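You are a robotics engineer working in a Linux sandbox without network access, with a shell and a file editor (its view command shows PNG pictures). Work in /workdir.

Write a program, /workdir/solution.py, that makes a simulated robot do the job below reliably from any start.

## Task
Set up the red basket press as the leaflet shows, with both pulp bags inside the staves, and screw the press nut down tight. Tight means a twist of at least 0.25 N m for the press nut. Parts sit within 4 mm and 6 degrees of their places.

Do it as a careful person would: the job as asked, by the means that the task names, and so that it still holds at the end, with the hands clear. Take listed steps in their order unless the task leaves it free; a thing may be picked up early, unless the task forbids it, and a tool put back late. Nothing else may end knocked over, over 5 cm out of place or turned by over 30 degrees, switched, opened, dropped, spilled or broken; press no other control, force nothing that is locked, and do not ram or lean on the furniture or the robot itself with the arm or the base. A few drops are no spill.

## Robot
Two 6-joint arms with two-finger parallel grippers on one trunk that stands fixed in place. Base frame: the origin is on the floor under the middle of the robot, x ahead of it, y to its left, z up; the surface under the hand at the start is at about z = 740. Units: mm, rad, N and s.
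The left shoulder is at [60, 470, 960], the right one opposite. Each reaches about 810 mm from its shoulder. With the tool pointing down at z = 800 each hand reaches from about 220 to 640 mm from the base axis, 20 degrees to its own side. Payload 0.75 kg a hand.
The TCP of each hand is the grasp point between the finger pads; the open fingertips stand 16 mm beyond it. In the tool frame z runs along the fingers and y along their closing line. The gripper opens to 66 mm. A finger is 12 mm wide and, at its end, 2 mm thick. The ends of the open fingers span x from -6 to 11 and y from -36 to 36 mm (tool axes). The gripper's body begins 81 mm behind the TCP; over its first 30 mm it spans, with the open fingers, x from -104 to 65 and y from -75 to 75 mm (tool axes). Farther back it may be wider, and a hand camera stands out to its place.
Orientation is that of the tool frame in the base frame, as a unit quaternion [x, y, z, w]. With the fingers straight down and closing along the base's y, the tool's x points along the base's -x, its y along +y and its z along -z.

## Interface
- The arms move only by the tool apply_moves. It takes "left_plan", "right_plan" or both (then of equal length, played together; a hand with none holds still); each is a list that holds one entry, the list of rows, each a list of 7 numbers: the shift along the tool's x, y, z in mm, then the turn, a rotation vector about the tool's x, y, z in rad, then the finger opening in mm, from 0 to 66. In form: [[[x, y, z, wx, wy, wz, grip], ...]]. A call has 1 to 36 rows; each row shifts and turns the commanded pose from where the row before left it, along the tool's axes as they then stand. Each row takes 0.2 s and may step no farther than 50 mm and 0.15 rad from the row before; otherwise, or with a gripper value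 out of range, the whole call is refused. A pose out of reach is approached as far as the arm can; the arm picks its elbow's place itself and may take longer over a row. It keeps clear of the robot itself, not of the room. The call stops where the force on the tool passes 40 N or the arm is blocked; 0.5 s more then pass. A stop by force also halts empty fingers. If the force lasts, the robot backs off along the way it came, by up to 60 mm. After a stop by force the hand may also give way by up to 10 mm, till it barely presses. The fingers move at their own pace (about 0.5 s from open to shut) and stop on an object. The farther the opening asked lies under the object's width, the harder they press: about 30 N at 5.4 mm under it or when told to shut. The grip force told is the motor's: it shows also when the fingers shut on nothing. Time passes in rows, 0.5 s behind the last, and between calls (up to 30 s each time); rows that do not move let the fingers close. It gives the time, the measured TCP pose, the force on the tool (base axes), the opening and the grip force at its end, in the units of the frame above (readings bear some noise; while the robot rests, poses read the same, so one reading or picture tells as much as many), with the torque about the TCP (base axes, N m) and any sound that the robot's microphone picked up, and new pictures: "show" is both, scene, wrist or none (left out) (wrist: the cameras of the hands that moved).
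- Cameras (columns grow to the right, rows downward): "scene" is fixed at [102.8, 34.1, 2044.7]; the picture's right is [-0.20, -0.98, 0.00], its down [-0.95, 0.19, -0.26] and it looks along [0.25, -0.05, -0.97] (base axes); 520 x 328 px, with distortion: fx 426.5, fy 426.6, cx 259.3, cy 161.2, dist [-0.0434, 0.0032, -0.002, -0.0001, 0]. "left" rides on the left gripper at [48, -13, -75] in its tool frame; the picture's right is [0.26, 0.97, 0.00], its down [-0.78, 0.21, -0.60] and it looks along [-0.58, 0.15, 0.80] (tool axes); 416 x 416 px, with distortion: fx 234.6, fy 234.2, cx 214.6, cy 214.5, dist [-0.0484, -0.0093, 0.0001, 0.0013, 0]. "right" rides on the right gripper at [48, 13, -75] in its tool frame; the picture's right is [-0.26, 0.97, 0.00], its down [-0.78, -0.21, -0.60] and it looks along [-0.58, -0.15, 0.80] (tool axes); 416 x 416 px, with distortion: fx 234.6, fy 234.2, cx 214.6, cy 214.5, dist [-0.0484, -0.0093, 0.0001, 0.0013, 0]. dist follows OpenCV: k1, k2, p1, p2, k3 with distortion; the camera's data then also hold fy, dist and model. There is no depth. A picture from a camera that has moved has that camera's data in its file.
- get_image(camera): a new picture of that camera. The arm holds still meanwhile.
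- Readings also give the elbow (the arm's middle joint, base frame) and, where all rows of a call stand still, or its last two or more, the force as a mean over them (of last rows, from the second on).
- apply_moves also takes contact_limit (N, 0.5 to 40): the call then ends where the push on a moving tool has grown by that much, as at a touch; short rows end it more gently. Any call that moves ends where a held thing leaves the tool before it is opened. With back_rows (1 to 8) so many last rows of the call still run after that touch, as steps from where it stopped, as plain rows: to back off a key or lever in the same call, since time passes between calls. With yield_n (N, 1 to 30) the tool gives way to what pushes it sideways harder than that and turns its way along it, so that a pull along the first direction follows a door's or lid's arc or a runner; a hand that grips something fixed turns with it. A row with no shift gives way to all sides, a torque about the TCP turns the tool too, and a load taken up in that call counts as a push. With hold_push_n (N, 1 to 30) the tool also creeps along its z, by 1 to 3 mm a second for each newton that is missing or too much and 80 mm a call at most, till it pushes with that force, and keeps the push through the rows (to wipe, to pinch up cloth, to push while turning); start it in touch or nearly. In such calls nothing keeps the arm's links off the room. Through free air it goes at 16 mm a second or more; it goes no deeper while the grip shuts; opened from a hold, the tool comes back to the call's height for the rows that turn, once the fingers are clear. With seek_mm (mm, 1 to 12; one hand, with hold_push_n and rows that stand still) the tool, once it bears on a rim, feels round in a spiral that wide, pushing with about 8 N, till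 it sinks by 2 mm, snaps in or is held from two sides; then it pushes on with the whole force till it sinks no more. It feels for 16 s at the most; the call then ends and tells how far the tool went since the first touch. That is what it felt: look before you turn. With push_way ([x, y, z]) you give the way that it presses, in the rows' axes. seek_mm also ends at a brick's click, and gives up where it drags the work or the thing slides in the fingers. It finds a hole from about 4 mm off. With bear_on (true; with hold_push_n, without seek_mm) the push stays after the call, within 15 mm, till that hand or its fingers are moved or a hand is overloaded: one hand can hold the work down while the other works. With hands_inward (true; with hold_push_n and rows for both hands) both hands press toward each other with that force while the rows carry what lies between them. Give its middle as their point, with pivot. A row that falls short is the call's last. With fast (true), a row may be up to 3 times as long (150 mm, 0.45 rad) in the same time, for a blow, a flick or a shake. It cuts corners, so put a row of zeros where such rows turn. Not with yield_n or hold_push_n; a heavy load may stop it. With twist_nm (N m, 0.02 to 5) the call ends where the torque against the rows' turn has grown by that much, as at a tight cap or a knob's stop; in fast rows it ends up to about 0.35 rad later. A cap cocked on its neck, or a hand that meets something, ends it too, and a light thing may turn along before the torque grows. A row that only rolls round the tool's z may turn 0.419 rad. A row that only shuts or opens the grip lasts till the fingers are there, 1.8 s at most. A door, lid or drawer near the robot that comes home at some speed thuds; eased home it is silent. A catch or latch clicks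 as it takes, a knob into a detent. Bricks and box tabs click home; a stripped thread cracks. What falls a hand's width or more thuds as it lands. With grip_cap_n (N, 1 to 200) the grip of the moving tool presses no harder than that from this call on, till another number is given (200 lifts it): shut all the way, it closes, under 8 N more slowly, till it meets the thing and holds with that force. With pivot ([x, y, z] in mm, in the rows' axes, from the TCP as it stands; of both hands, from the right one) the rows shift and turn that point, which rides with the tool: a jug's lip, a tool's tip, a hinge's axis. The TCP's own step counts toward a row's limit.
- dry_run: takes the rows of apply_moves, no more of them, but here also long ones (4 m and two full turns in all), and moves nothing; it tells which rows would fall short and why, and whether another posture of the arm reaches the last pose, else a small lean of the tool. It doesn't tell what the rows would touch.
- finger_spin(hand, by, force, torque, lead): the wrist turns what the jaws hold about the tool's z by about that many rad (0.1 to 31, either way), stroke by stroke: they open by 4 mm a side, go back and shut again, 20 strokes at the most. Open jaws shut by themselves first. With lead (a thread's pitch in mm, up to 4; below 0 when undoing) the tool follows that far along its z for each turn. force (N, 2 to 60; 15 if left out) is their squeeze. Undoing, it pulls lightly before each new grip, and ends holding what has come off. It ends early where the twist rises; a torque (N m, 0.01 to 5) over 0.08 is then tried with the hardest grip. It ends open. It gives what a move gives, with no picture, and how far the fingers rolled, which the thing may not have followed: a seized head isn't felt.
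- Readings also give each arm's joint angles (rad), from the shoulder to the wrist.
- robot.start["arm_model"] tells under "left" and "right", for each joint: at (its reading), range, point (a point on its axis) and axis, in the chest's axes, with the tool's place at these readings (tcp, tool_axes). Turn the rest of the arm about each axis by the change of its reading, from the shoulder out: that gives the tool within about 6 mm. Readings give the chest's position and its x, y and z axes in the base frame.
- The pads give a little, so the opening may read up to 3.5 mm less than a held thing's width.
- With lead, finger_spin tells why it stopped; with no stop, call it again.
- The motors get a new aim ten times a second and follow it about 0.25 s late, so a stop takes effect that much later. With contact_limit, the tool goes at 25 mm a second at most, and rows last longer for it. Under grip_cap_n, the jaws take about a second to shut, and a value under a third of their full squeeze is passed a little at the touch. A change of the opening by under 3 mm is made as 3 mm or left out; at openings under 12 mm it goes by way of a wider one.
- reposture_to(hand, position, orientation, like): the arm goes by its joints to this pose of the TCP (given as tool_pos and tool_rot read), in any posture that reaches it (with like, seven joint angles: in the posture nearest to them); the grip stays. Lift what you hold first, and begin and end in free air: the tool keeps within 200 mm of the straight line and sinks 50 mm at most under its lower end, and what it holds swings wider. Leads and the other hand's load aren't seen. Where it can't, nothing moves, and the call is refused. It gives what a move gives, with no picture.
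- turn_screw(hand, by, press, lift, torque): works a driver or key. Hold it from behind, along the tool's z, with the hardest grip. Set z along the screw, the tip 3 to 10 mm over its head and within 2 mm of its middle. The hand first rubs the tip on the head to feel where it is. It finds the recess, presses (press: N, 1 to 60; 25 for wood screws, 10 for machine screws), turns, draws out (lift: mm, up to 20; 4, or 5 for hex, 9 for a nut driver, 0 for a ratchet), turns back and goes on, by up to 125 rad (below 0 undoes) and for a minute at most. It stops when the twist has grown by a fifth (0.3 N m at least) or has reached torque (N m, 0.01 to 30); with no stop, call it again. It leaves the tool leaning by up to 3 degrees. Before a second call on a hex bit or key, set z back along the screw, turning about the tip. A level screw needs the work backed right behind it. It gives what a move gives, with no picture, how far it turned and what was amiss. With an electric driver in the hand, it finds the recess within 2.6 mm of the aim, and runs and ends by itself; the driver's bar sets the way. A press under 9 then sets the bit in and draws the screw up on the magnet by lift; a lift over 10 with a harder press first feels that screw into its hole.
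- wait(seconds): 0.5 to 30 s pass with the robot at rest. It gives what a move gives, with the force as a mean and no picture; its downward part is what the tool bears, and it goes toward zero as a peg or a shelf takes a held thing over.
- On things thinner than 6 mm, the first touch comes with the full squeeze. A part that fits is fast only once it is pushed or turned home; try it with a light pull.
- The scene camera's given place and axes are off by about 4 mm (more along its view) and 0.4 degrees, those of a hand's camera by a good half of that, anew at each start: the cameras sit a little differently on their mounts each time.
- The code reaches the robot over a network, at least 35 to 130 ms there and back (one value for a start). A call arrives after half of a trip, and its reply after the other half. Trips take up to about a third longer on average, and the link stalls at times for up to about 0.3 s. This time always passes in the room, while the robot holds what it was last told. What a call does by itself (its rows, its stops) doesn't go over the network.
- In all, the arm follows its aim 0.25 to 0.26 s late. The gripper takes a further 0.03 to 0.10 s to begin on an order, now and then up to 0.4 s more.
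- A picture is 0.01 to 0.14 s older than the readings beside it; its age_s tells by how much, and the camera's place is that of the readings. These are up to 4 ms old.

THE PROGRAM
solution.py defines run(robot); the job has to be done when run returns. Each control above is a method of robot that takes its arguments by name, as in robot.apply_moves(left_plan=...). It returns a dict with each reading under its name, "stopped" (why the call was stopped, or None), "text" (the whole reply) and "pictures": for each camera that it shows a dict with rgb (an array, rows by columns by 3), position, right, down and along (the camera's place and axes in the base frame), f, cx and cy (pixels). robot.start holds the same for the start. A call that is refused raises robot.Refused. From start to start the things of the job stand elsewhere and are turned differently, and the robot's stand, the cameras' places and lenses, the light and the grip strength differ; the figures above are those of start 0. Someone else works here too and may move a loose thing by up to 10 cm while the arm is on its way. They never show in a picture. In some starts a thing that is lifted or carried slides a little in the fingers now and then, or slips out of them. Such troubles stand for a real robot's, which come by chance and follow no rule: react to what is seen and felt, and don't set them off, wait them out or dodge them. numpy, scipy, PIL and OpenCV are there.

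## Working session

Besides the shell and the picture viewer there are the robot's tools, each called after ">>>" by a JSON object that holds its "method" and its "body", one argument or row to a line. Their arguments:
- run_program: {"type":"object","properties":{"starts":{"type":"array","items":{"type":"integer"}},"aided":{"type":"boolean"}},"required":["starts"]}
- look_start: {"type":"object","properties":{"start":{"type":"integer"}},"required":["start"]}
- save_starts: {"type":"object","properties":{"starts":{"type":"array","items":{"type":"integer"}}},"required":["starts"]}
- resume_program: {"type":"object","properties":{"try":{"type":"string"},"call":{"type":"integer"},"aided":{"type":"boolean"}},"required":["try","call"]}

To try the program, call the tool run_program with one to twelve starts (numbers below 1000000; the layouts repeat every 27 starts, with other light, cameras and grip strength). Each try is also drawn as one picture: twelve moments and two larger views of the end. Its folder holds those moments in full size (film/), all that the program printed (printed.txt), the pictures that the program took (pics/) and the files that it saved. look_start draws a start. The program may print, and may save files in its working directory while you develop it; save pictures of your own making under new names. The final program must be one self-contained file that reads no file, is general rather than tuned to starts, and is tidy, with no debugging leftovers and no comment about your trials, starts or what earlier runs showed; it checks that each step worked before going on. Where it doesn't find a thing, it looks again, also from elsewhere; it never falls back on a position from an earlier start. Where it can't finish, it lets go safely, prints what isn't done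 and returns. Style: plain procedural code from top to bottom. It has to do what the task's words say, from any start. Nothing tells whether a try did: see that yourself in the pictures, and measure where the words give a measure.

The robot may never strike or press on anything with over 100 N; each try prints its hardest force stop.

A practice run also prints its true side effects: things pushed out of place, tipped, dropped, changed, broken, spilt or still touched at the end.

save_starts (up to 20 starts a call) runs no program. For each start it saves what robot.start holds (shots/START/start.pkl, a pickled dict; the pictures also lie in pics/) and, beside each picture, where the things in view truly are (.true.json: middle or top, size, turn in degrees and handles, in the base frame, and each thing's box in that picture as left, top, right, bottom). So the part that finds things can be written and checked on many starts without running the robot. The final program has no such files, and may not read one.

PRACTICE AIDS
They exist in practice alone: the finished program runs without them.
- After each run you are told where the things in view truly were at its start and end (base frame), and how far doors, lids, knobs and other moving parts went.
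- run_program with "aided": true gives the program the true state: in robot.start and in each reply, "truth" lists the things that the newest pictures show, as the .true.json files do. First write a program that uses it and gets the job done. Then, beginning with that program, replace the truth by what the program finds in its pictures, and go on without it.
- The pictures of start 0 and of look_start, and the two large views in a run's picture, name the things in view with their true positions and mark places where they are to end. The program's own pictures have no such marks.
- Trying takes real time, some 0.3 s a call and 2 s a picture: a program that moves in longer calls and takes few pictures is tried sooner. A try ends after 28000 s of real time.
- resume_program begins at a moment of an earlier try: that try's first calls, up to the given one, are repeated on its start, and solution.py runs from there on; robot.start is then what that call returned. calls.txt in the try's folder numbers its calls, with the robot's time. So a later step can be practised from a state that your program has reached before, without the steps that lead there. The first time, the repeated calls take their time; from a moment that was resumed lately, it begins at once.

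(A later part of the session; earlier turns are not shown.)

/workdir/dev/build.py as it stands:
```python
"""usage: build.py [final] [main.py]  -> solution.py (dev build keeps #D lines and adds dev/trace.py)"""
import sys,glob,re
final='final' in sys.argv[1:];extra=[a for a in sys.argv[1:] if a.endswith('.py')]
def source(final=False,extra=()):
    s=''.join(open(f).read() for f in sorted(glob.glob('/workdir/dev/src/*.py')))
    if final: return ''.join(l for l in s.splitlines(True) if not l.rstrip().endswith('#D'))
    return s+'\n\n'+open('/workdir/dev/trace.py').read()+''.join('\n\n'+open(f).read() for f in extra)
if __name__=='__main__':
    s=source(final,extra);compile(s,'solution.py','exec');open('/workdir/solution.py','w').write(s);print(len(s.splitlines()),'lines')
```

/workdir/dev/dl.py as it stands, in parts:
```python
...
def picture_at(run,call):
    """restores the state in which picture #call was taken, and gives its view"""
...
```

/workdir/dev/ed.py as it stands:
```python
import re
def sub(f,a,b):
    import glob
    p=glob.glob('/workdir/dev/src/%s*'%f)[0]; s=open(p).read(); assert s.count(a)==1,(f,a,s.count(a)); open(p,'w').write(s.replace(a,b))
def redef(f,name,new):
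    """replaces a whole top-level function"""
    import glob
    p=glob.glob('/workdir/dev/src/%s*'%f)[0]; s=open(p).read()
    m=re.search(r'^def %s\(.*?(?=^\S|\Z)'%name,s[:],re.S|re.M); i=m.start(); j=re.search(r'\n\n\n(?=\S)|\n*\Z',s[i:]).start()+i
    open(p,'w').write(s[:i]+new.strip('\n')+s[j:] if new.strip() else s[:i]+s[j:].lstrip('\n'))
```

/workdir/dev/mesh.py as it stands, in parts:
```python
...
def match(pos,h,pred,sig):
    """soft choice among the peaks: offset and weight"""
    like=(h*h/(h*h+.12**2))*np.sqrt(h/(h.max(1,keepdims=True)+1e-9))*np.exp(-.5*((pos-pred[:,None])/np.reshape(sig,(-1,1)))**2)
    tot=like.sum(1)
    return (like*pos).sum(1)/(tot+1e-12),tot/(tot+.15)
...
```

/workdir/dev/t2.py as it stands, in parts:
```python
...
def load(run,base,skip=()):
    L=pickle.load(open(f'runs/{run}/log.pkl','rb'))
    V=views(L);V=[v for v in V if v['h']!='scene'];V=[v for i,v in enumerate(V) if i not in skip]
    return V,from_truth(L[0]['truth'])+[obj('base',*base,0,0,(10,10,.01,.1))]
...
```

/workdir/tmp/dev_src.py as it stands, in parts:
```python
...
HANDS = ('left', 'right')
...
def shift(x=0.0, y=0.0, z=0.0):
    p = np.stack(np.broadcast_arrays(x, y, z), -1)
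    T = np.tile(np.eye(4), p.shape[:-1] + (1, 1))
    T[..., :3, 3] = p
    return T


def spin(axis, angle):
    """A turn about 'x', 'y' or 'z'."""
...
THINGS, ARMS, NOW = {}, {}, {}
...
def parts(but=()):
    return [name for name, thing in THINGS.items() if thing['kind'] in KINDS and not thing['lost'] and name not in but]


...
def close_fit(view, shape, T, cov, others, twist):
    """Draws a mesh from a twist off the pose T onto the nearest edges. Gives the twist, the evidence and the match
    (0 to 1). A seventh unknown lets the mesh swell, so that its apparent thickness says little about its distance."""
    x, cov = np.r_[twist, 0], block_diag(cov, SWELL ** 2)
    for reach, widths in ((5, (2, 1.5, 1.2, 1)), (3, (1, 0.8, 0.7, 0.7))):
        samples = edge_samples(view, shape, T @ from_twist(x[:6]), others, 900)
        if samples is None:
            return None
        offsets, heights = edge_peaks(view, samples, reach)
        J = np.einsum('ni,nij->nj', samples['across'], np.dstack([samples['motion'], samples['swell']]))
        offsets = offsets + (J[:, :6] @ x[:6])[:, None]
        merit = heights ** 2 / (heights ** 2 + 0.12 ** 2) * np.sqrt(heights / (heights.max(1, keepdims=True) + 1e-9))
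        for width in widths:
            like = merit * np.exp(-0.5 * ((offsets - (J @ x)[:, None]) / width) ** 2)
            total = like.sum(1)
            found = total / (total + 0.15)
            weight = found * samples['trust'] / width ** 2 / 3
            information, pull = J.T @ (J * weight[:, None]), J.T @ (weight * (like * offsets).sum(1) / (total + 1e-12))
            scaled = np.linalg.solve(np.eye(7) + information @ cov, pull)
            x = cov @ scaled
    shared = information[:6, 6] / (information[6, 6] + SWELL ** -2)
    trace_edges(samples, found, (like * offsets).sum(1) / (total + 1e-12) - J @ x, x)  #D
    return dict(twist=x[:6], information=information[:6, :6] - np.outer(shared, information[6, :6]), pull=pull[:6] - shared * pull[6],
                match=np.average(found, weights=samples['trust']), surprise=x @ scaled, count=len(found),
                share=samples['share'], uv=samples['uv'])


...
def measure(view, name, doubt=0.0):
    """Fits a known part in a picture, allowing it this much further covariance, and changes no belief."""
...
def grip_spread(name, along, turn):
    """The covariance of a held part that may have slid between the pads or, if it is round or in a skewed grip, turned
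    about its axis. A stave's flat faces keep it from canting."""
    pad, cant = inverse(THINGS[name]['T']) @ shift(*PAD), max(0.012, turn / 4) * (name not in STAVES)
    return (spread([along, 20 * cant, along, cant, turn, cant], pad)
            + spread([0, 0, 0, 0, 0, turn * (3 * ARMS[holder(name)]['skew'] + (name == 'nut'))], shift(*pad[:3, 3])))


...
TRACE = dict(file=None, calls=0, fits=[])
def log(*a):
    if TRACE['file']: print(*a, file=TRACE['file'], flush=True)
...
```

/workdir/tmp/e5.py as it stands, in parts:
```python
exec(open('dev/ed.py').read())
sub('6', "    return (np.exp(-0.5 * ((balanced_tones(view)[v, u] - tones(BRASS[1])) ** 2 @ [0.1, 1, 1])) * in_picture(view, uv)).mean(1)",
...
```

View /workdir/tmp/m.png

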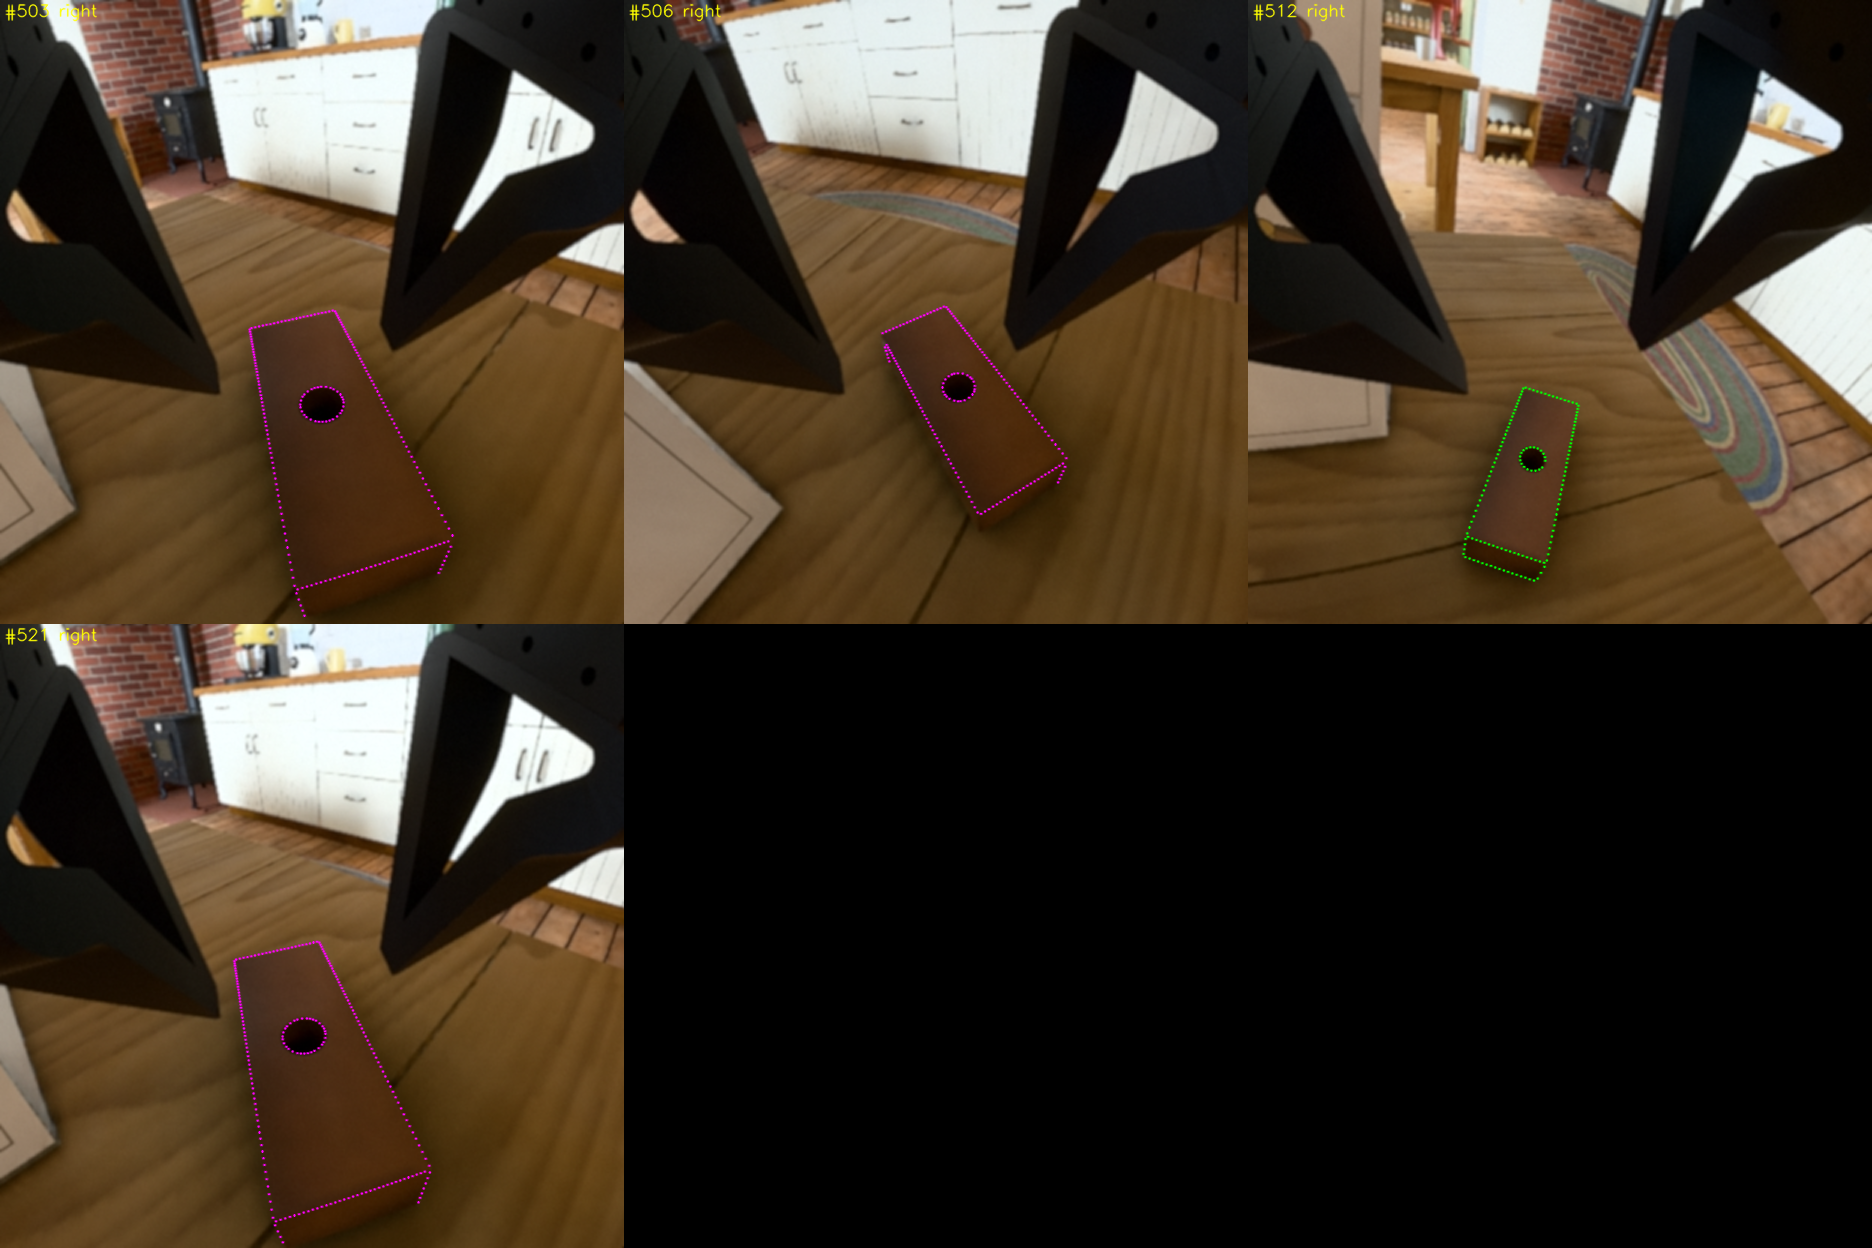

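```bash
cd /workdir; cat dev/src/2_models.py; cat dev/ov.py
```

```text
# ---------------------------------------------------------------- meshes

def loft(loops):
    """Quads between closed loops that run anticlockwise, up the outside and in over the top."""
    a = np.array(loops, float)
    b = np.roll(a, -1, 1)
    return np.stack([a[:-1], b[:-1], b[1:], a[1:]], 2).reshape(-1, 4, 3)


def level(outline, z):
    return np.c_[outline, np.full(len(outline), z)]


def circle(r, n, phase=0.0):
    a = np.arange(n) * 2 * PI / n + phase
    return r * np.c_[np.cos(a), np.sin(a)]


def rectangle(x0, x1, y0, y1):
    return np.array([[x1, y1], [x0, y1], [x0, y0], [x1, y0]], float)


def lathe(profile, n=32, phase=0.0):
    return loft([level(circle(r, n, phase), z) for r, z in profile])


def prism(outline, z0, z1):
    middle = outline * 0 + outline.mean(0)
    return loft([level(middle, z0), level(outline, z0), level(outline, z1), level(middle, z1)])


def box(x0, x1, y0, y1, z0, z1):
    return prism(rectangle(x0, x1, y0, y1), z0, z1)


def around(quads, n):
    return np.concatenate([apply(spin('z', 2 * PI * i / n), quads) for i in range(n)])


def normals(quads):
    return unit(np.cross(quads[:, 2] - quads[:, 0], quads[:, 3] - quads[:, 1]))


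def mesh(*pieces):
    """Faces and edges from pieces: (quads, colours of tops and sides, how far their edges are trusted)."""
    quads = np.concatenate([p[0] for p in pieces])
    colours = np.concatenate([np.tile(np.array(p[1], float), (len(p[0]), 1, 1)) for p in pieces])
    colour = colours[:, 1] + (colours[:, 0] - colours[:, 1]) * np.maximum(normals(quads)[:, 2:], 0)
    trust = np.concatenate([np.full(len(p[0]), p[2]) for p in pieces])
    shared = {}
    for face, corners in enumerate(np.round(quads + 1e-4, 2)):
        for k in range(4):
            a, b = tuple(corners[k]), tuple(corners[(k + 1) % 4])
            if a != b:
                shared.setdefault((min(a, b), max(a, b)), []).append(face)
    ends = np.array(list(shared))
    faces = np.array([(f[0], f[-1]) for f in shared.values()])
    sides = normals(quads)[faces]
    flat = np.where(faces[:, 0] == faces[:, 1], 0, (sides[:, 0] * sides[:, 1]).sum(1))
    keep = (flat < 0.9999) & (trust[faces].max(1) > 0)
    return dict(quads=quads, colour=colour, ends=ends[keep], sides=sides[keep], sharp=flat[keep] < 0.75,
                trust=trust[faces].max(1)[keep])


def merged(placed):
    """One mesh from (mesh, pose) pairs."""
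    moved = [dict(m, quads=apply(T, m['quads']), ends=apply(T, m['ends']), sides=m['sides'] @ T[:3, :3].T) for m, T in placed]
    return {key: np.concatenate([m[key] for m in moved]) for key in moved[0]}


def slab(x0, x1, y0, y1, z0, z1, inner=-1e3, outer=1e3, lean=0.0):
    """A solid for clearance checks: a box, cut to the ring between two radii and leant about y."""
    return np.array([x0, y0, z0]), np.array([x1, y1, z1]), inner, outer, lean


def ring(inner, outer, z0, z1):
    return slab(-1e3, 1e3, -1e3, 1e3, z0, z1, inner or -1e3, outer)


def surface_points(quads, spacing):
    """Points on the quads, about that far apart."""
    points = []
    for a, b, c, d in quads:
        u, v = combinations(*[np.linspace(0, 1, int(max(norm(p - q), norm(r - s)) / spacing * 1.5) + 2)
                              for p, q, r, s in ((a, b, d, c), (a, d, b, c))])
        points.append(np.c_[(1 - u) * (1 - v), u * (1 - v), u * v, (1 - u) * v] @ np.array([a, b, c, d]))
    points = np.concatenate(points)
    points = points[np.argsort(-norm(points - points.mean(0), axis=1))]
    return points[np.unique(np.round(points / spacing), axis=0, return_index=True)[1]]


# ---------------------------------------------------------------- the parts of the press

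WOOD, BLACK = (150, 118, 85), (38, 38, 45)
RED, DULL_RED, BRIGHT_RED = ((165, 90, 82), (84, 19, 12)), ((108, 55, 51),) * 2, ((175, 88, 76), (115, 45, 30))
OAK, PINE, WALNUT = ((222, 156, 92), (134, 81, 22)), ((240, 190, 133), (175, 130, 78)), ((81, 48, 27), (61, 30, 7))
IRON, BRASS, STEEL = ((86, 80, 78), (38, 25, 16)), ((252, 178, 55), (152, 100, 27)), ((200, 188, 178),) * 2
CLOTH, VARNISH = ((245, 218, 172), (195, 170, 140)), ((130, 88, 68), (66, 36, 9))
PAPER, HOLE, SEAM = ((232, 215, 199),) * 2, ((48, 13, 9),) * 2, ((165, 130, 90),) * 2
FLOOR, RIM, SOCKET_RADIUS, SPINDLE_TOP = 30.0, 56.0, 56.3, 191.5
STAVE_LENGTH, BAG_HEIGHT, LEAFLET_LEAN = 110.0, 70.0, 0.497
RACK_SLOTS = shift(*combinations(66 * np.arange(-1.5, 2), 50.0 * np.arange(-1, 2), [8.0]))


def base_mesh():
    corner, t = 1 / np.cos(PI / 12), np.tan(PI / 12)
    cell = np.array([[65.6, 65.6 * t], [47.8, 47.8 * t], [47.8, -47.8 * t], [65.6, -65.6 * t]])
    socket = rectangle(SOCKET_RADIUS - 5.45, SOCKET_RADIUS + 5.45, -11, 11)
    return mesh((lathe([(96.2, 28.5), (96.2, 46)], 48), RED, 0.15), (lathe([(96.2, 46), (92.7, 46)], 48), RED, 0.6),
                (lathe([(92.7, 46), (92.7, 23.5)], 48), RED, 0.15), (lathe([(92.7, 23.5), (0, 23.5)], 48), DULL_RED, 0),
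                (lathe([(65.6 * corner, 23.5), (65.6 * corner, RIM)], 12, PI / 12), RED, 0.15),
                (lathe([(47.8 * corner, RIM), (47.8 * corner, 23.5)], 12, PI / 12), RED, 0),
                (around(loft([level(cell, RIM), level(socket, RIM)]), 12), RED, 1),
                (around(loft([level(socket, RIM), level(socket, FLOOR)]), 12), HOLE, 0),
                (box(-4.4, 4.4, -47.8, 47.8, FLOOR, 42), RED, 0),
                (lathe([(5.7, 42), (5.7, SPINDLE_TOP), (0, SPINDLE_TOP)], 24), STEEL, 0.3),
                (around(lathe([(6, 4), (6, 7), (0, 7)], 6) + [117, 0, 0], 3), STEEL, 0.1),
                (around(lathe([(14, 0), (14, 4), (0, 4)], 8) + [117, 0, 0], 3), DULL_RED, 0))


def bag_mesh():
    a = np.linspace(-1, 1, 17) * np.arccos(8.5 / 45.4)
    outline = 45.4 * np.c_[np.cos(a), np.sin(a)] - [26.7, 0]
    foot = [(0, 0), (0.8, 0), (0.95, 2.5), (0.95, 4.5), (1, 12)]
    loops = [level(outline * size + [26.7, 0], z) for size, z in foot + [(size, BAG_HEIGHT - z) for size, z in foot[::-1]]]
    return mesh(*[(loft(loops[a:b + 1]), colours, 0.5) for a, b, colours in
                  ((0, 2, CLOTH), (2, 3, SEAM), (3, 6, CLOTH), (6, 7, SEAM), (7, 9, CLOTH))])


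def stave_mesh():
    def outline(x, y, bevel):
        half = np.array([[x, y - bevel], [x - bevel, y], [bevel - x, y], [-x, y - bevel]])
        return np.r_[half, -half]
    end, full = outline(4, 9.5, 0.3), outline(5, 10.5, 1)
    return mesh((loft([level(0 * end, 0), level(end, 0), level(full, 1.5), level(full, STAVE_LENGTH - 1.5),
                       level(end, STAVE_LENGTH), level(0 * end, STAVE_LENGTH)]), OAK, 1))


def bore(r, height, colours=HOLE):
    return lathe([(r, height), (r, 0)], 24), colours, 1


def nut_mesh():
    ball = lathe([(6.8 * np.sin(t), -6.8 * np.cos(t)) for t in np.linspace(0, PI, 7)], 12) + [23.5, 0, 0]
    neck = apply(spin('y', PI / 2), lathe([(5, 13), (5, 23.5)], 10))
    return mesh((lathe([(6.5, 0), (14, 0), (14, 22), (6.5, 22)], 24), BRIGHT_RED, 1), bore(6.5, 22),
                (around(np.concatenate([ball, neck]) + [0, 0, 13.7], 4), BRIGHT_RED, 1))


# For each kind: its mesh, its solids and the turn about z that leaves it the same (0: any).
KINDS = {
    'base': (base_mesh(), [ring(0, 96, 0, FLOOR), ring(92, 96, 0, 46), ring(47.5, 67, 0, RIM), ring(0, 6, 0, SPINDLE_TOP),
                           slab(-4.5, 4.5, -48, 48, 0, 42), ring(0, 131, 0, 9), slab(-120, -90, -6, 6, 20, 40)], 2 * PI),
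    'bag': (bag_mesh(), [slab(8.2, 46, -46, 46, 0, BAG_HEIGHT, outer=45.2)], 2 * PI),
    'stave': (stave_mesh(), [slab(-5, 5, -10.5, 10.5, 0, STAVE_LENGTH)], PI),
    'hoop': (mesh((lathe([(68, 0), (68, 22), (53.6, 22), (53.6, 19)], 48), IRON, 1),
                  (lathe([(53.6, 19), (64, 19), (64, 0), (68, 0)], 48), IRON, 0)),
             [ring(64, 68, 0, 22), ring(53.6, 68, 19, 22)], 0),
    'plate': (mesh((lathe([(6.7, 0), (45, 0), (45, 14), (20, 14), (20, 50), (6.7, 50)], 36), PINE, 1), bore(6.7, 50, WALNUT)),
              [ring(0, 45, 0, 14), ring(0, 20, 0, 50)], 0),
    'block': (mesh((box(-18, 18, -45, 45, 0, 24), VARNISH, 1), (lathe([(6.8, 24.05), (0, 24.05)], 20), HOLE, 1)),
              [slab(-18, 18, -45, 45, 0, 24)], PI),
    'washer': (mesh((lathe([(6.5, 0), (17, 0), (17, 6), (6.5, 6)]), BRASS, 1), bore(6.5, 6, WALNUT)),
               [ring(0, 17, 0, 6)], 0),
    'stand': (mesh((box(-20, 20, -20, 20, 0, 6), WALNUT, 1), (lathe([(9, 6), (9, 16), (0, 16)], 12), WALNUT, 0)),
              [ring(0, 28, 0, 6), ring(0, 9, 0, 16)], PI / 2),
    'nut': (nut_mesh(), [ring(0, 14, 0, 22), slab(-31, 31, -6, 6, 7, 20.5, inner=19), slab(-6, 6, -31, 31, 7, 20.5, inner=19)], PI / 2),
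    'rack': (mesh((box(-114.5, 114.5, -77.5, 77.5, 0, 8), WALNUT, 0.2),
                  *[(box(x - 15.5, x + 15.5, -77.5, 77.5, 8, 30), WALNUT, 0.2) for x in 66 * np.arange(-1.5, 2)]),
             [slab(-115, 115, -78, 78, 0, 30)], PI),
    'leaflet': (mesh((apply(spin('y', LEAFLET_LEAN), box(0, 2, -210, 210, 0, 304)), PAPER, 0.3)),
                [slab(0, 6, -212, 212, 0, 306, lean=LEAFLET_LEAN), slab(0, 185, -212, 212, 0, 4)], 2 * PI),
}
KINDS = {kind: dict(zip(('mesh', 'solids', 'period'), entry)) for kind, entry in KINDS.items()}
for entry in KINDS.values():
    corners = entry['mesh']['quads'].reshape(-1, 3)
    entry['middle'] = (corners.min(0) + corners.max(0)) / 2
    entry['radius'] = norm(corners - entry['middle'], axis=1).max()
    low, high = corners.min(0), corners.max(0)
    entry['marks'] = np.c_[tuple(combinations(*np.c_[low, high][:2] * 0.7, [0, 6, min(high[2], 45)]))]


# ---------------------------------------------------------------- the shape of the hands

# Cross-sections of a finger: z, x from, x to, and y from, y to beyond half the opening.
FINGER = np.array([[-81, -24, 22, 7, 30], [-67, -26, 24, 7, 28], [-59, -32, 28, 7, 27], [-51, -28, 31, 6, 27],
                   [-39, -22.5, 24, 5, 24], [-8, -8.5, 17, 2, 11], [16, 1.5, 12, 0, 2.5]])
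PAD = np.array([5.0, 0, 7])
FINGER_SKIN = loft([level(rectangle(*s[1:]), s[0]) for s in FINGER])
FINGER_POINTS = np.r_[surface_points(FINGER_SKIN[:16], 10), surface_points(FINGER_SKIN[16:], 6.5)]
HAND_BALLS = np.array([[x, y, -97, 19] for x in (-14, 8) for y in np.linspace(-58, 58, 6)]
                      + [[-50, 0, -110, 20], [-80, -9, -112, 26], [-80, 9, -112, 26], [0, 0, -135, 38], [0, 0, -170, 34],
                         [0, 0, -200, 34], [30, 0, -100, 14]], float)
CAMERA_BALL = {'left': [53, -14, -83, 17], 'right': [53, 14, -83, 17]}


def hand_balls(hand, gap):
    """Centres (in the tool frame, for one opening or many) and radii of balls that cover the hand."""
    finger = level(FINGER_POINTS, 0)
    balls = np.r_[finger, finger * [1, -1, 1, 1], HAND_BALLS, [CAMERA_BALL[hand]]]
    side = np.r_[np.repeat([0.5, -0.5], len(finger)), np.zeros(len(HAND_BALLS) + 1)]
    return balls[:, :3] + np.multiply.outer(gap, side)[..., None] * [0, 1, 0], balls[:, 3]


def hand_quads(gap):
    """What a hand hides from a camera, a little oversize."""
    sections = FINGER + [0, -1.2, 1.2, -1.2, 1.2] + np.r_[np.zeros((6, 5)), [[1.5, 0, 0, 0, 0]]]
    fingers = [loft([level(rectangle(x0, x1, *sorted((side * (gap / 2 + y0), side * (gap / 2 + y1)))), z)
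                     for z, x0, x1, y0, y1 in sections]) for side in (1, -1)]
    return np.concatenate(fingers + [box(-32, 26, -75, 75, -113, -82), box(-104, -32, -24, 24, -135, -88),
                                     box(-30, 30, -35, 35, -215, -113), box(26, 66, -28, 28, -110, -84)])
"""ov.py RUN [-s scale] [-c cols] [-z name] calls... : fits drawn on the pictures (green ok, red not); -z zooms on that thing"""
import sys,pickle,glob,cv2,numpy as np
from PIL import Image
a=sys.argv[1:];run=glob.glob('/workdir/runs/'+a.pop(0)+'*')[0];o=dict(s=1.5,c=3,z=None,w=200,raw=0)
while a and a[0].startswith('-'): k=a.pop(0)[1:];v=a.pop(0);o[k]=v if k=='z' else float(v)
log,fits=pickle.load(open(run+'/calls.pkl','rb'))
calls=[c for c,n,k,r in log if n=='get_image'];files=[f for f in sorted(glob.glob(run+'/pics/*.png'),key=lambda f:int(f.split('/')[-1].split('_')[0])) if not f.split('/')[-1].startswith('000_')][-len(calls):]
ims=[]
for c in map(int,a) if a else calls:
    f=files[calls.index(c)];rgb=np.array(Image.open(f).convert('RGB'));F=[x for x in fits if x[0]==c];sc=o['s'];off=np.zeros(2)
    if o['z']:
        Z=[x for x in F if x[2].startswith(o['z'])]
        if Z:
            w=int(o['w']);m=(Z[-1][3].min(0)+Z[-1][3].max(0))/2;off=np.clip(m-w/2,0,np.array(rgb.shape[1::-1])-w).astype(int);rgb=rgb[off[1]:off[1]+w,off[0]:off[0]+w]
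    im=cv2.resize(rgb,None,fx=sc,fy=sc,interpolation=cv2.INTER_CUBIC)
    if not o['raw']:
      for _,cam,name,uv,ok in F:
        for u in uv-off: cv2.circle(im,(int((u[0]+.5)*sc*8-4),int((u[1]+.5)*sc*8-4)),5,(0,255,0) if ok else (255,0,255),-1,cv2.LINE_AA,3)
    if 'scene' not in f: im=np.ascontiguousarray(im[::-1,::-1])
    cv2.putText(im,'#%d %s'%(c,f.split('_')[-1][:-4]),(4,16),0,.55,(255,255,0),1,cv2.LINE_AA);ims.append(im)
cols=int(o['c']);h=max(i.shape[0] for i in ims);w=max(i.shape[1] for i in ims);W=np.zeros((h*((len(ims)+cols-1)//cols),w*min(cols,len(ims)),3),np.uint8)
for k,i in enumerate(ims): W[k//cols*h:k//cols*h+i.shape[0],k%cols*w:k%cols*w+i.shape[1]]=i
Image.fromarray(W).save('/workdir/tmp/m.png')
```

```bash
cd /workdir; python - <<'E'
import glob,re,collections,numpy as np
F=collections.defaultdict(list);M=collections.defaultdict(list)
for d in sorted(glob.glob('runs/04[3456]*')):
    try: L=open(d+'/log.txt').read()
    except: continue
    s=L.split('CHECKPOINT survey')[0]
    for n,m in re.findall(r'find (\w+)(?: \d)? ([\d.]+)',s): F[n].append(float(m))
    plan='survey'
    for l in L.split('\n'):
        if l.startswith('PLAN'): plan='held' if ' held ' in l else 'pick'
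        if l.startswith('  shut'): plan='held'
        if l.startswith('TURNING'): plan='turn'
        m=re.match(r'   fit (\w+) (\w+)(?: \d+)? n=(\d+) sh=(\S+) m=(\S+) s=(\S+)',l)
        if m and plan=='pick' and m[1]!='scene' and m[2] not in('base','rack') and int(m[3])>100: M[m[2]].append((float(m[5]),d[5:]))
for n,v in F.items(): print(n,np.sort(v)[:10],np.median(v))
for n,v in M.items(): print(n,len(v),sorted(v)[:14],np.median([a for a,b in v]))
E
```

```text
leaflet [0.27 0.27 0.3  0.31 0.31 0.32 0.32 0.32 0.33 0.33] 0.36
base [0. 0. 0. 0. 0. 0. 0. 0. 0. 0.] 0.29
rack [0.   0.   0.   0.   0.   0.   0.   0.   0.01 0.23] 0.27
hoop [0.26 0.3  0.31 0.33 0.34 0.34 0.35 0.36 0.36 0.36] 0.38
plate [0.31 0.32 0.32 0.32 0.33 0.33 0.33 0.34 0.34 0.34] 0.36
bag [0.25 0.27 0.29 0.29 0.3  0.31 0.32 0.32 0.32 0.33] 0.36
nut [0.2  0.2  0.21 0.21 0.21 0.23 0.23 0.24 0.24 0.24] 0.25
washer [0.15 0.19 0.21 0.21 0.21 0.21 0.22 0.22 0.22 0.23] 0.255
block [0.22 0.24 0.24 0.24 0.24 0.26 0.27 0.27 0.28 0.28] 0.3
bag 149 [(0.33, '045_start108'), (0.4, '045_start114'), (0.46, '045_start114'), (0.62, '045_start108'), (0.62, '045_start113'), (0.63, '045_start108'), (0.66, '045_start112'), (0.66, '045_start120'), (0.66, '046_start237'), (0.67, '046_start232'), (0.67, '046_start237'), (0.67, '046_start237'), (0.68, '046_start242'), (0.69, '045_start111')] 0.74
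stave 44 [(0.32, '044_start26'), (0.56, '044_start2'), (0.58, '044_start2'), (0.59, '046_start236'), (0.59, '046_start236'), (0.59, '046_start242'), (0.62, '046_start242'), (0.63, '044_start24'), (0.63, '044_start26'), (0.63, '045_start134'), (0.63, '045_start134'), (0.64, '044_start26'), (0.65, '045_start134'), (0.66, '044_start24')] 0.7
hoop 66 [(0.56, '046_start242'), (0.57, '046_start242'), (0.59, '046_start242'), (0.61, '046_start242'), (0.63, '045_start115'), (0.63, '045_start120'), (0.63, '046_start232'), (0.65, '045_start115'), (0.65, '045_start122'), (0.65, '045_start122'), (0.67, '046_start236'), (0.69, '046_start223'), (0.69, '046_start236'), (0.7, '045_start120')] 0.755
plate 63 [(0.09, '044_start19'), (0.1, '044_start19'), (0.4, '044_start19'), (0.71, '044_start19'), (0.72, '044_start19'), (0.73, '046_start232'), (0.74, '046_start232'), (0.76, '045_start122'), (0.76, '046_start231'), (0.77, '045_start124'), (0.77, '046_start236'), (0.77, '046_start237'), (0.78, '044_start11'), (0.78, '044_start13')] 0.8
block 80 [(0.18, '045_start112'), (0.32, '045_start112'), (0.45, '046_start232'), (0.48, '046_start232'), (0.5, '046_start232'), (0.52, '046_start232'), (0.52, '046_start232'), (0.52, '046_start232'), (0.53, '046_start232'), (0.54, '046_start232'), (0.55, '045_start134'), (0.56, '045_start115'), (0.57, '045_start134'), (0.57, '046_start232')] 0.68
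washer 55 [(0.26, '045_start134'), (0.69, '046_start236'), (0.71, '046_start236'), (0.74, '046_start226'), (0.75, '045_start115'), (0.75, '045_start122'), (0.75, '045_start124'), (0.75, '046_start223'), (0.76, '044_start11'), (0.76, '045_start113'), (0.76, '045_start122'), (0.76, '045_start124'), (0.76, '046_start231'), (0.77, '045_start112')] 0.79
nut 57 [(0.29, '046_start222'), (0.31, '046_start222'), (0.67, '044_start13'), (0.69, '046_start231'), (0.7, '044_start13'), (0.7, '046_start231'), (0.7, '046_start237'), (0.71, '046_start237'), (0.72, '045_start122'), (0.72, '045_start122'), (0.72, '046_start236'), (0.73, '045_start113'), (0.73, '045_start124'), (0.73, '046_start226')] 0.75
```

```bash
cd /workdir; export OMP_NUM_THREADS=1 OPENBLAS_NUM_THREADS=1; cat > tmp/e.py <<'E'
exec(open('dev/ed.py').read())
sub('3','''        merit = heights ** 2 / (heights ** 2 + 0.12 ** 2) * np.sqrt(heights / (heights.max(1, keepdims=True) + 1e-9))
''','''        faint = np.clip(TUNE[0] * np.median(heights[:, 1]), TUNE[1], 0.12) if reach == 5 else faint
        TRACE['faint'] = np.median(heights[:, 1]) if reach == 5 else TRACE['faint']  #D
        merit = heights ** 2 / (heights ** 2 + faint ** 2) * np.sqrt(heights / (heights.max(1, keepdims=True) + 1e-9))
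''')
E
cp -r dev/src tmp/src_046; python tmp/e.py; cat > tmp/c1.py <<'E'
exec(open('dev/dl.py').read())
import sys
part=int(sys.argv[1]); TUNE=[99,.12]; out=[]; rng=np.random.default_rng(0)
for d in sorted(glob.glob('runs/04[56]*'))[part::2]:
    run=d[5:]; log_,fits=pickle.load(open(d+'/calls.pkl','rb')); by={}
    for c,cam,name,uv,ok in fits:
        if cam!='scene' and c>26 and name not in('base','rack','leaflet'): by.setdefault(name.split()[0],{}).setdefault((c,name),ok)
    for kind,v in by.items():
        v=list(v.items()); got=0
        for (c,name),ok in v[:4]+[v[i] for i in rng.permutation(len(v))[:2]]:
            TUNE=[99,.12]
            try: view=picture_at(run,c)
            except Exception as e: continue
            if name not in parts(): continue
            par=THINGS[name]['parent']; T0=THINGS[name]['T'].copy()
            doubt=grip_spread(name,0.8,0.025) if par in HANDS else 0.0
            for false in (0,1):
                a=rng.uniform(0,6.3); r=rng.uniform(12,50)
                THINGS[name]['T']=T0@shift(r*np.cos(a),r*np.sin(a),0)@spin('z',rng.uniform(-.5,.5)) if false else T0
                row=[]
                for TUNE in ([99,.12],[3,.05],[4,.06]):
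                    f=measure(view,name,doubt); row.append(f and (f['match'],f['count'],f['surprise'],TRACE['faint']))
                if all(row): out.append((run,c,kind,'hand' if par in HANDS else par,ok,false,row))
pickle.dump(out,open('tmp/c1_%d.pkl'%part,'wb'))
E
(timeout 570 python tmp/c1.py 0 & timeout 570 python tmp/c1.py 1; wait); ls tmp/c1_*
```

```text
tmp/c1_0.pkl
tmp/c1_1.pkl
```

```bash
cd /workdir; cat > tmp/c2.py <<'E'
import pickle,numpy as np
np.set_printoptions(precision=2,suppress=True,linewidth=200)
O=pickle.load(open('tmp/c1_0.pkl','rb'))+pickle.load(open('tmp/c1_1.pkl','rb'))
for kind in ('bag','stave','hoop','plate','block','washer','nut'):
  for par in ('table','hand','base'):
    S=[o for o in O if o[2]==kind and (o[3]==par or par=='table' and o[3]=='rack') and o[6][0][1]>=40]
    t=[o for o in S if not o[5] and (o[4] or o[0]=='046_start232')]; f=[o for o in S if o[5]]
    if len(t)<5: continue
    print(kind,par,len(t),len(f),'clutter',np.percentile([o[6][0][3] for o in t],[5,50,95]).round(3))
    for k in range(3): print('    true',np.percentile([o[6][k][0] for o in t],[0,5,25,50]),' false',np.percentile([o[6][k][0] for o in f if o[6][k][2]<30] or [0],[50,75,95,100]))
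E
python tmp/c2.py
```

```text
bag table 63 69 clutter [0.04 0.08 0.2 ]
    true [0.62 0.67 0.7  0.74]  false [0.23 0.42 0.73 0.82]
    true [0.63 0.67 0.71 0.74]  false [0.34 0.42 0.71 0.77]
    true [0.61 0.67 0.7  0.74]  false [0.3  0.4  0.71 0.82]
bag hand 66 68 clutter [0.04 0.07 0.13]
    true [0.63 0.66 0.71 0.74]  false [0.22 0.27 0.33 0.43]
    true [0.63 0.66 0.71 0.74]  false [0.34 0.36 0.41 0.5 ]
    true [0.63 0.68 0.71 0.74]  false [0.29 0.32 0.38 0.47]
bag base 7 7 clutter [0.04 0.07 0.13]
    true [0.68 0.69 0.72 0.72]  false [0.32 0.34 0.38 0.4 ]
    true [0.7  0.7  0.72 0.72]  false [0.36 0.4  0.42 0.42]
    true [0.69 0.7  0.72 0.73]  false [0.35 0.36 0.4  0.41]
stave table 23 27 clutter [0.02 0.07 0.13]
    true [0.68 0.69 0.72 0.75]  false [0.3  0.41 0.55 0.66]
    true [0.69 0.7  0.74 0.79]  false [0.34 0.4  0.58 0.66]
    true [0.68 0.7  0.72 0.78]  false [0.32 0.38 0.6  0.66]
stave hand 95 83 clutter [0.02 0.06 0.12]
    true [0.62 0.68 0.74 0.77]  false [0.3  0.41 0.57 0.68]
    true [0.63 0.68 0.76 0.78]  false [0.38 0.48 0.6  0.75]
    true [0.62 0.68 0.75 0.78]  false [0.36 0.45 0.56 0.74]
stave base 11 9 clutter [0.03 0.06 0.11]
    true [0.68 0.7  0.73 0.74]  false [0.28 0.3  0.4  0.46]
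    true [0.68 0.7  0.73 0.76]  false [0.38 0.41 0.5  0.55]
    true [0.68 0.7  0.73 0.75]  false [0.34 0.37 0.46 0.51]
hoop table 48 49 clutter [0.01 0.02 0.04]
    true [0.59 0.63 0.7  0.73]  false [0.19 0.29 0.81 0.82]
    true [0.66 0.69 0.74 0.8 ]  false [0.32 0.38 0.83 0.85]
    true [0.63 0.66 0.72 0.78]  false [0.26 0.32 0.8  0.84]
hoop hand 50 50 clutter [0.01 0.02 0.03]
    true [0.65 0.68 0.76 0.79]  false [0.19 0.25 0.35 0.39]
    true [0.71 0.76 0.8  0.83]  false [0.33 0.35 0.47 0.52]
    true [0.67 0.74 0.78 0.81]  false [0.27 0.29 0.43 0.48]
hoop base 37 36 clutter [0.02 0.04 0.09]
    true [0.71 0.77 0.79 0.81]  false [0.23 0.27 0.32 0.49]
    true [0.71 0.78 0.8  0.82]  false [0.31 0.33 0.4  0.58]
    true [0.71 0.77 0.8  0.82]  false [0.26 0.28 0.36 0.54]
plate table 50 50 clutter [0.01 0.02 0.03]
    true [0.73 0.75 0.79 0.81]  false [0.18 0.76 0.82 0.83]
    true [0.79 0.8  0.82 0.83]  false [0.32 0.68 0.84 0.85]
    true [0.77 0.79 0.8  0.82]  false [0.25 0.69 0.83 0.84]
plate hand 49 49 clutter [0.01 0.02 0.03]
    true [0.61 0.67 0.74 0.77]  false [0.16 0.19 0.26 0.27]
    true [0.74 0.76 0.78 0.82]  false [0.31 0.33 0.36 0.41]
    true [0.72 0.73 0.75 0.79]  false [0.25 0.27 0.3  0.35]
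plate base 22 21 clutter [0.02 0.04 0.06]
    true [0.64 0.66 0.7  0.75]  false [0.2  0.26 0.3  0.32]
    true [0.64 0.66 0.72 0.75]  false [0.33 0.35 0.37 0.4 ]
    true [0.64 0.66 0.71 0.75]  false [0.26 0.3  0.32 0.35]
block table 68 72 clutter [0.02 0.03 0.04]
    true [0.41 0.5  0.64 0.7 ]  false [0.16 0.22 0.52 0.76]
    true [0.56 0.62 0.7  0.75]  false [0.31 0.36 0.52 0.81]
    true [0.5  0.59 0.66 0.72]  false [0.24 0.3  0.55 0.8 ]
block hand 58 60 clutter [0.02 0.03 0.04]
    true [0.65 0.71 0.74 0.76]  false [0.2  0.28 0.4  0.45]
    true [0.71 0.74 0.77 0.79]  false [0.34 0.37 0.46 0.52]
    true [0.68 0.72 0.76 0.77]  false [0.28 0.31 0.42 0.46]
block base 5 5 clutter [0.03 0.04 0.07]
    true [0.59 0.62 0.71 0.71]  false [0.23 0.23 0.25 0.25]
    true [0.67 0.68 0.72 0.73]  false [0.35 0.36 0.37 0.37]
    true [0.62 0.64 0.71 0.72]  false [0.28 0.31 0.32 0.32]
washer table 53 52 clutter [0.01 0.02 0.05]
    true [0.69 0.75 0.76 0.78]  false [0.2  0.26 0.78 0.8 ]
    true [0.72 0.77 0.79 0.8 ]  false [0.32 0.36 0.79 0.82]
    true [0.71 0.76 0.78 0.79]  false [0.27 0.31 0.78 0.81]
washer hand 62 55 clutter [0.01 0.03 0.08]
    true [0.59 0.68 0.76 0.81]  false [0.22 0.27 0.4  0.61]
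    true [0.59 0.68 0.77 0.83]  false [0.34 0.36 0.48 0.58]
    true [0.59 0.68 0.76 0.83]  false [0.29 0.32 0.46 0.62]
washer base 7 7 clutter [0.02 0.03 0.04]
    true [0.72 0.72 0.74 0.76]  false [0.24 0.27 0.29 0.3 ]
    true [0.74 0.75 0.77 0.78]  false [0.36 0.37 0.4  0.41]
    true [0.72 0.72 0.75 0.77]  false [0.31 0.34 0.35 0.36]
nut table 43 47 clutter [0.01 0.03 0.04]
    true [0.69 0.7  0.73 0.75]  false [0.21 0.31 0.76 0.77]
    true [0.71 0.74 0.76 0.77]  false [0.33 0.39 0.76 0.78]
    true [0.69 0.71 0.75 0.77]  false [0.27 0.34 0.76 0.78]
nut hand 45 44 clutter [0.01 0.03 0.04]
    true [0.7  0.73 0.76 0.78]  false [0.23 0.28 0.34 0.39]
    true [0.76 0.77 0.78 0.79]  false [0.35 0.37 0.41 0.48]
    true [0.76 0.76 0.77 0.78]  false [0.3  0.33 0.36 0.43]
nut base 32 33 clutter [0.02 0.04 0.06]
    true [0.46 0.48 0.75 0.77]  false [0.19 0.21 0.28 0.31]
    true [0.51 0.52 0.76 0.78]  false [0.32 0.33 0.34 0.36]
    true [0.48 0.49 0.76 0.77]  false [0.26 0.27 0.3  0.32]
```

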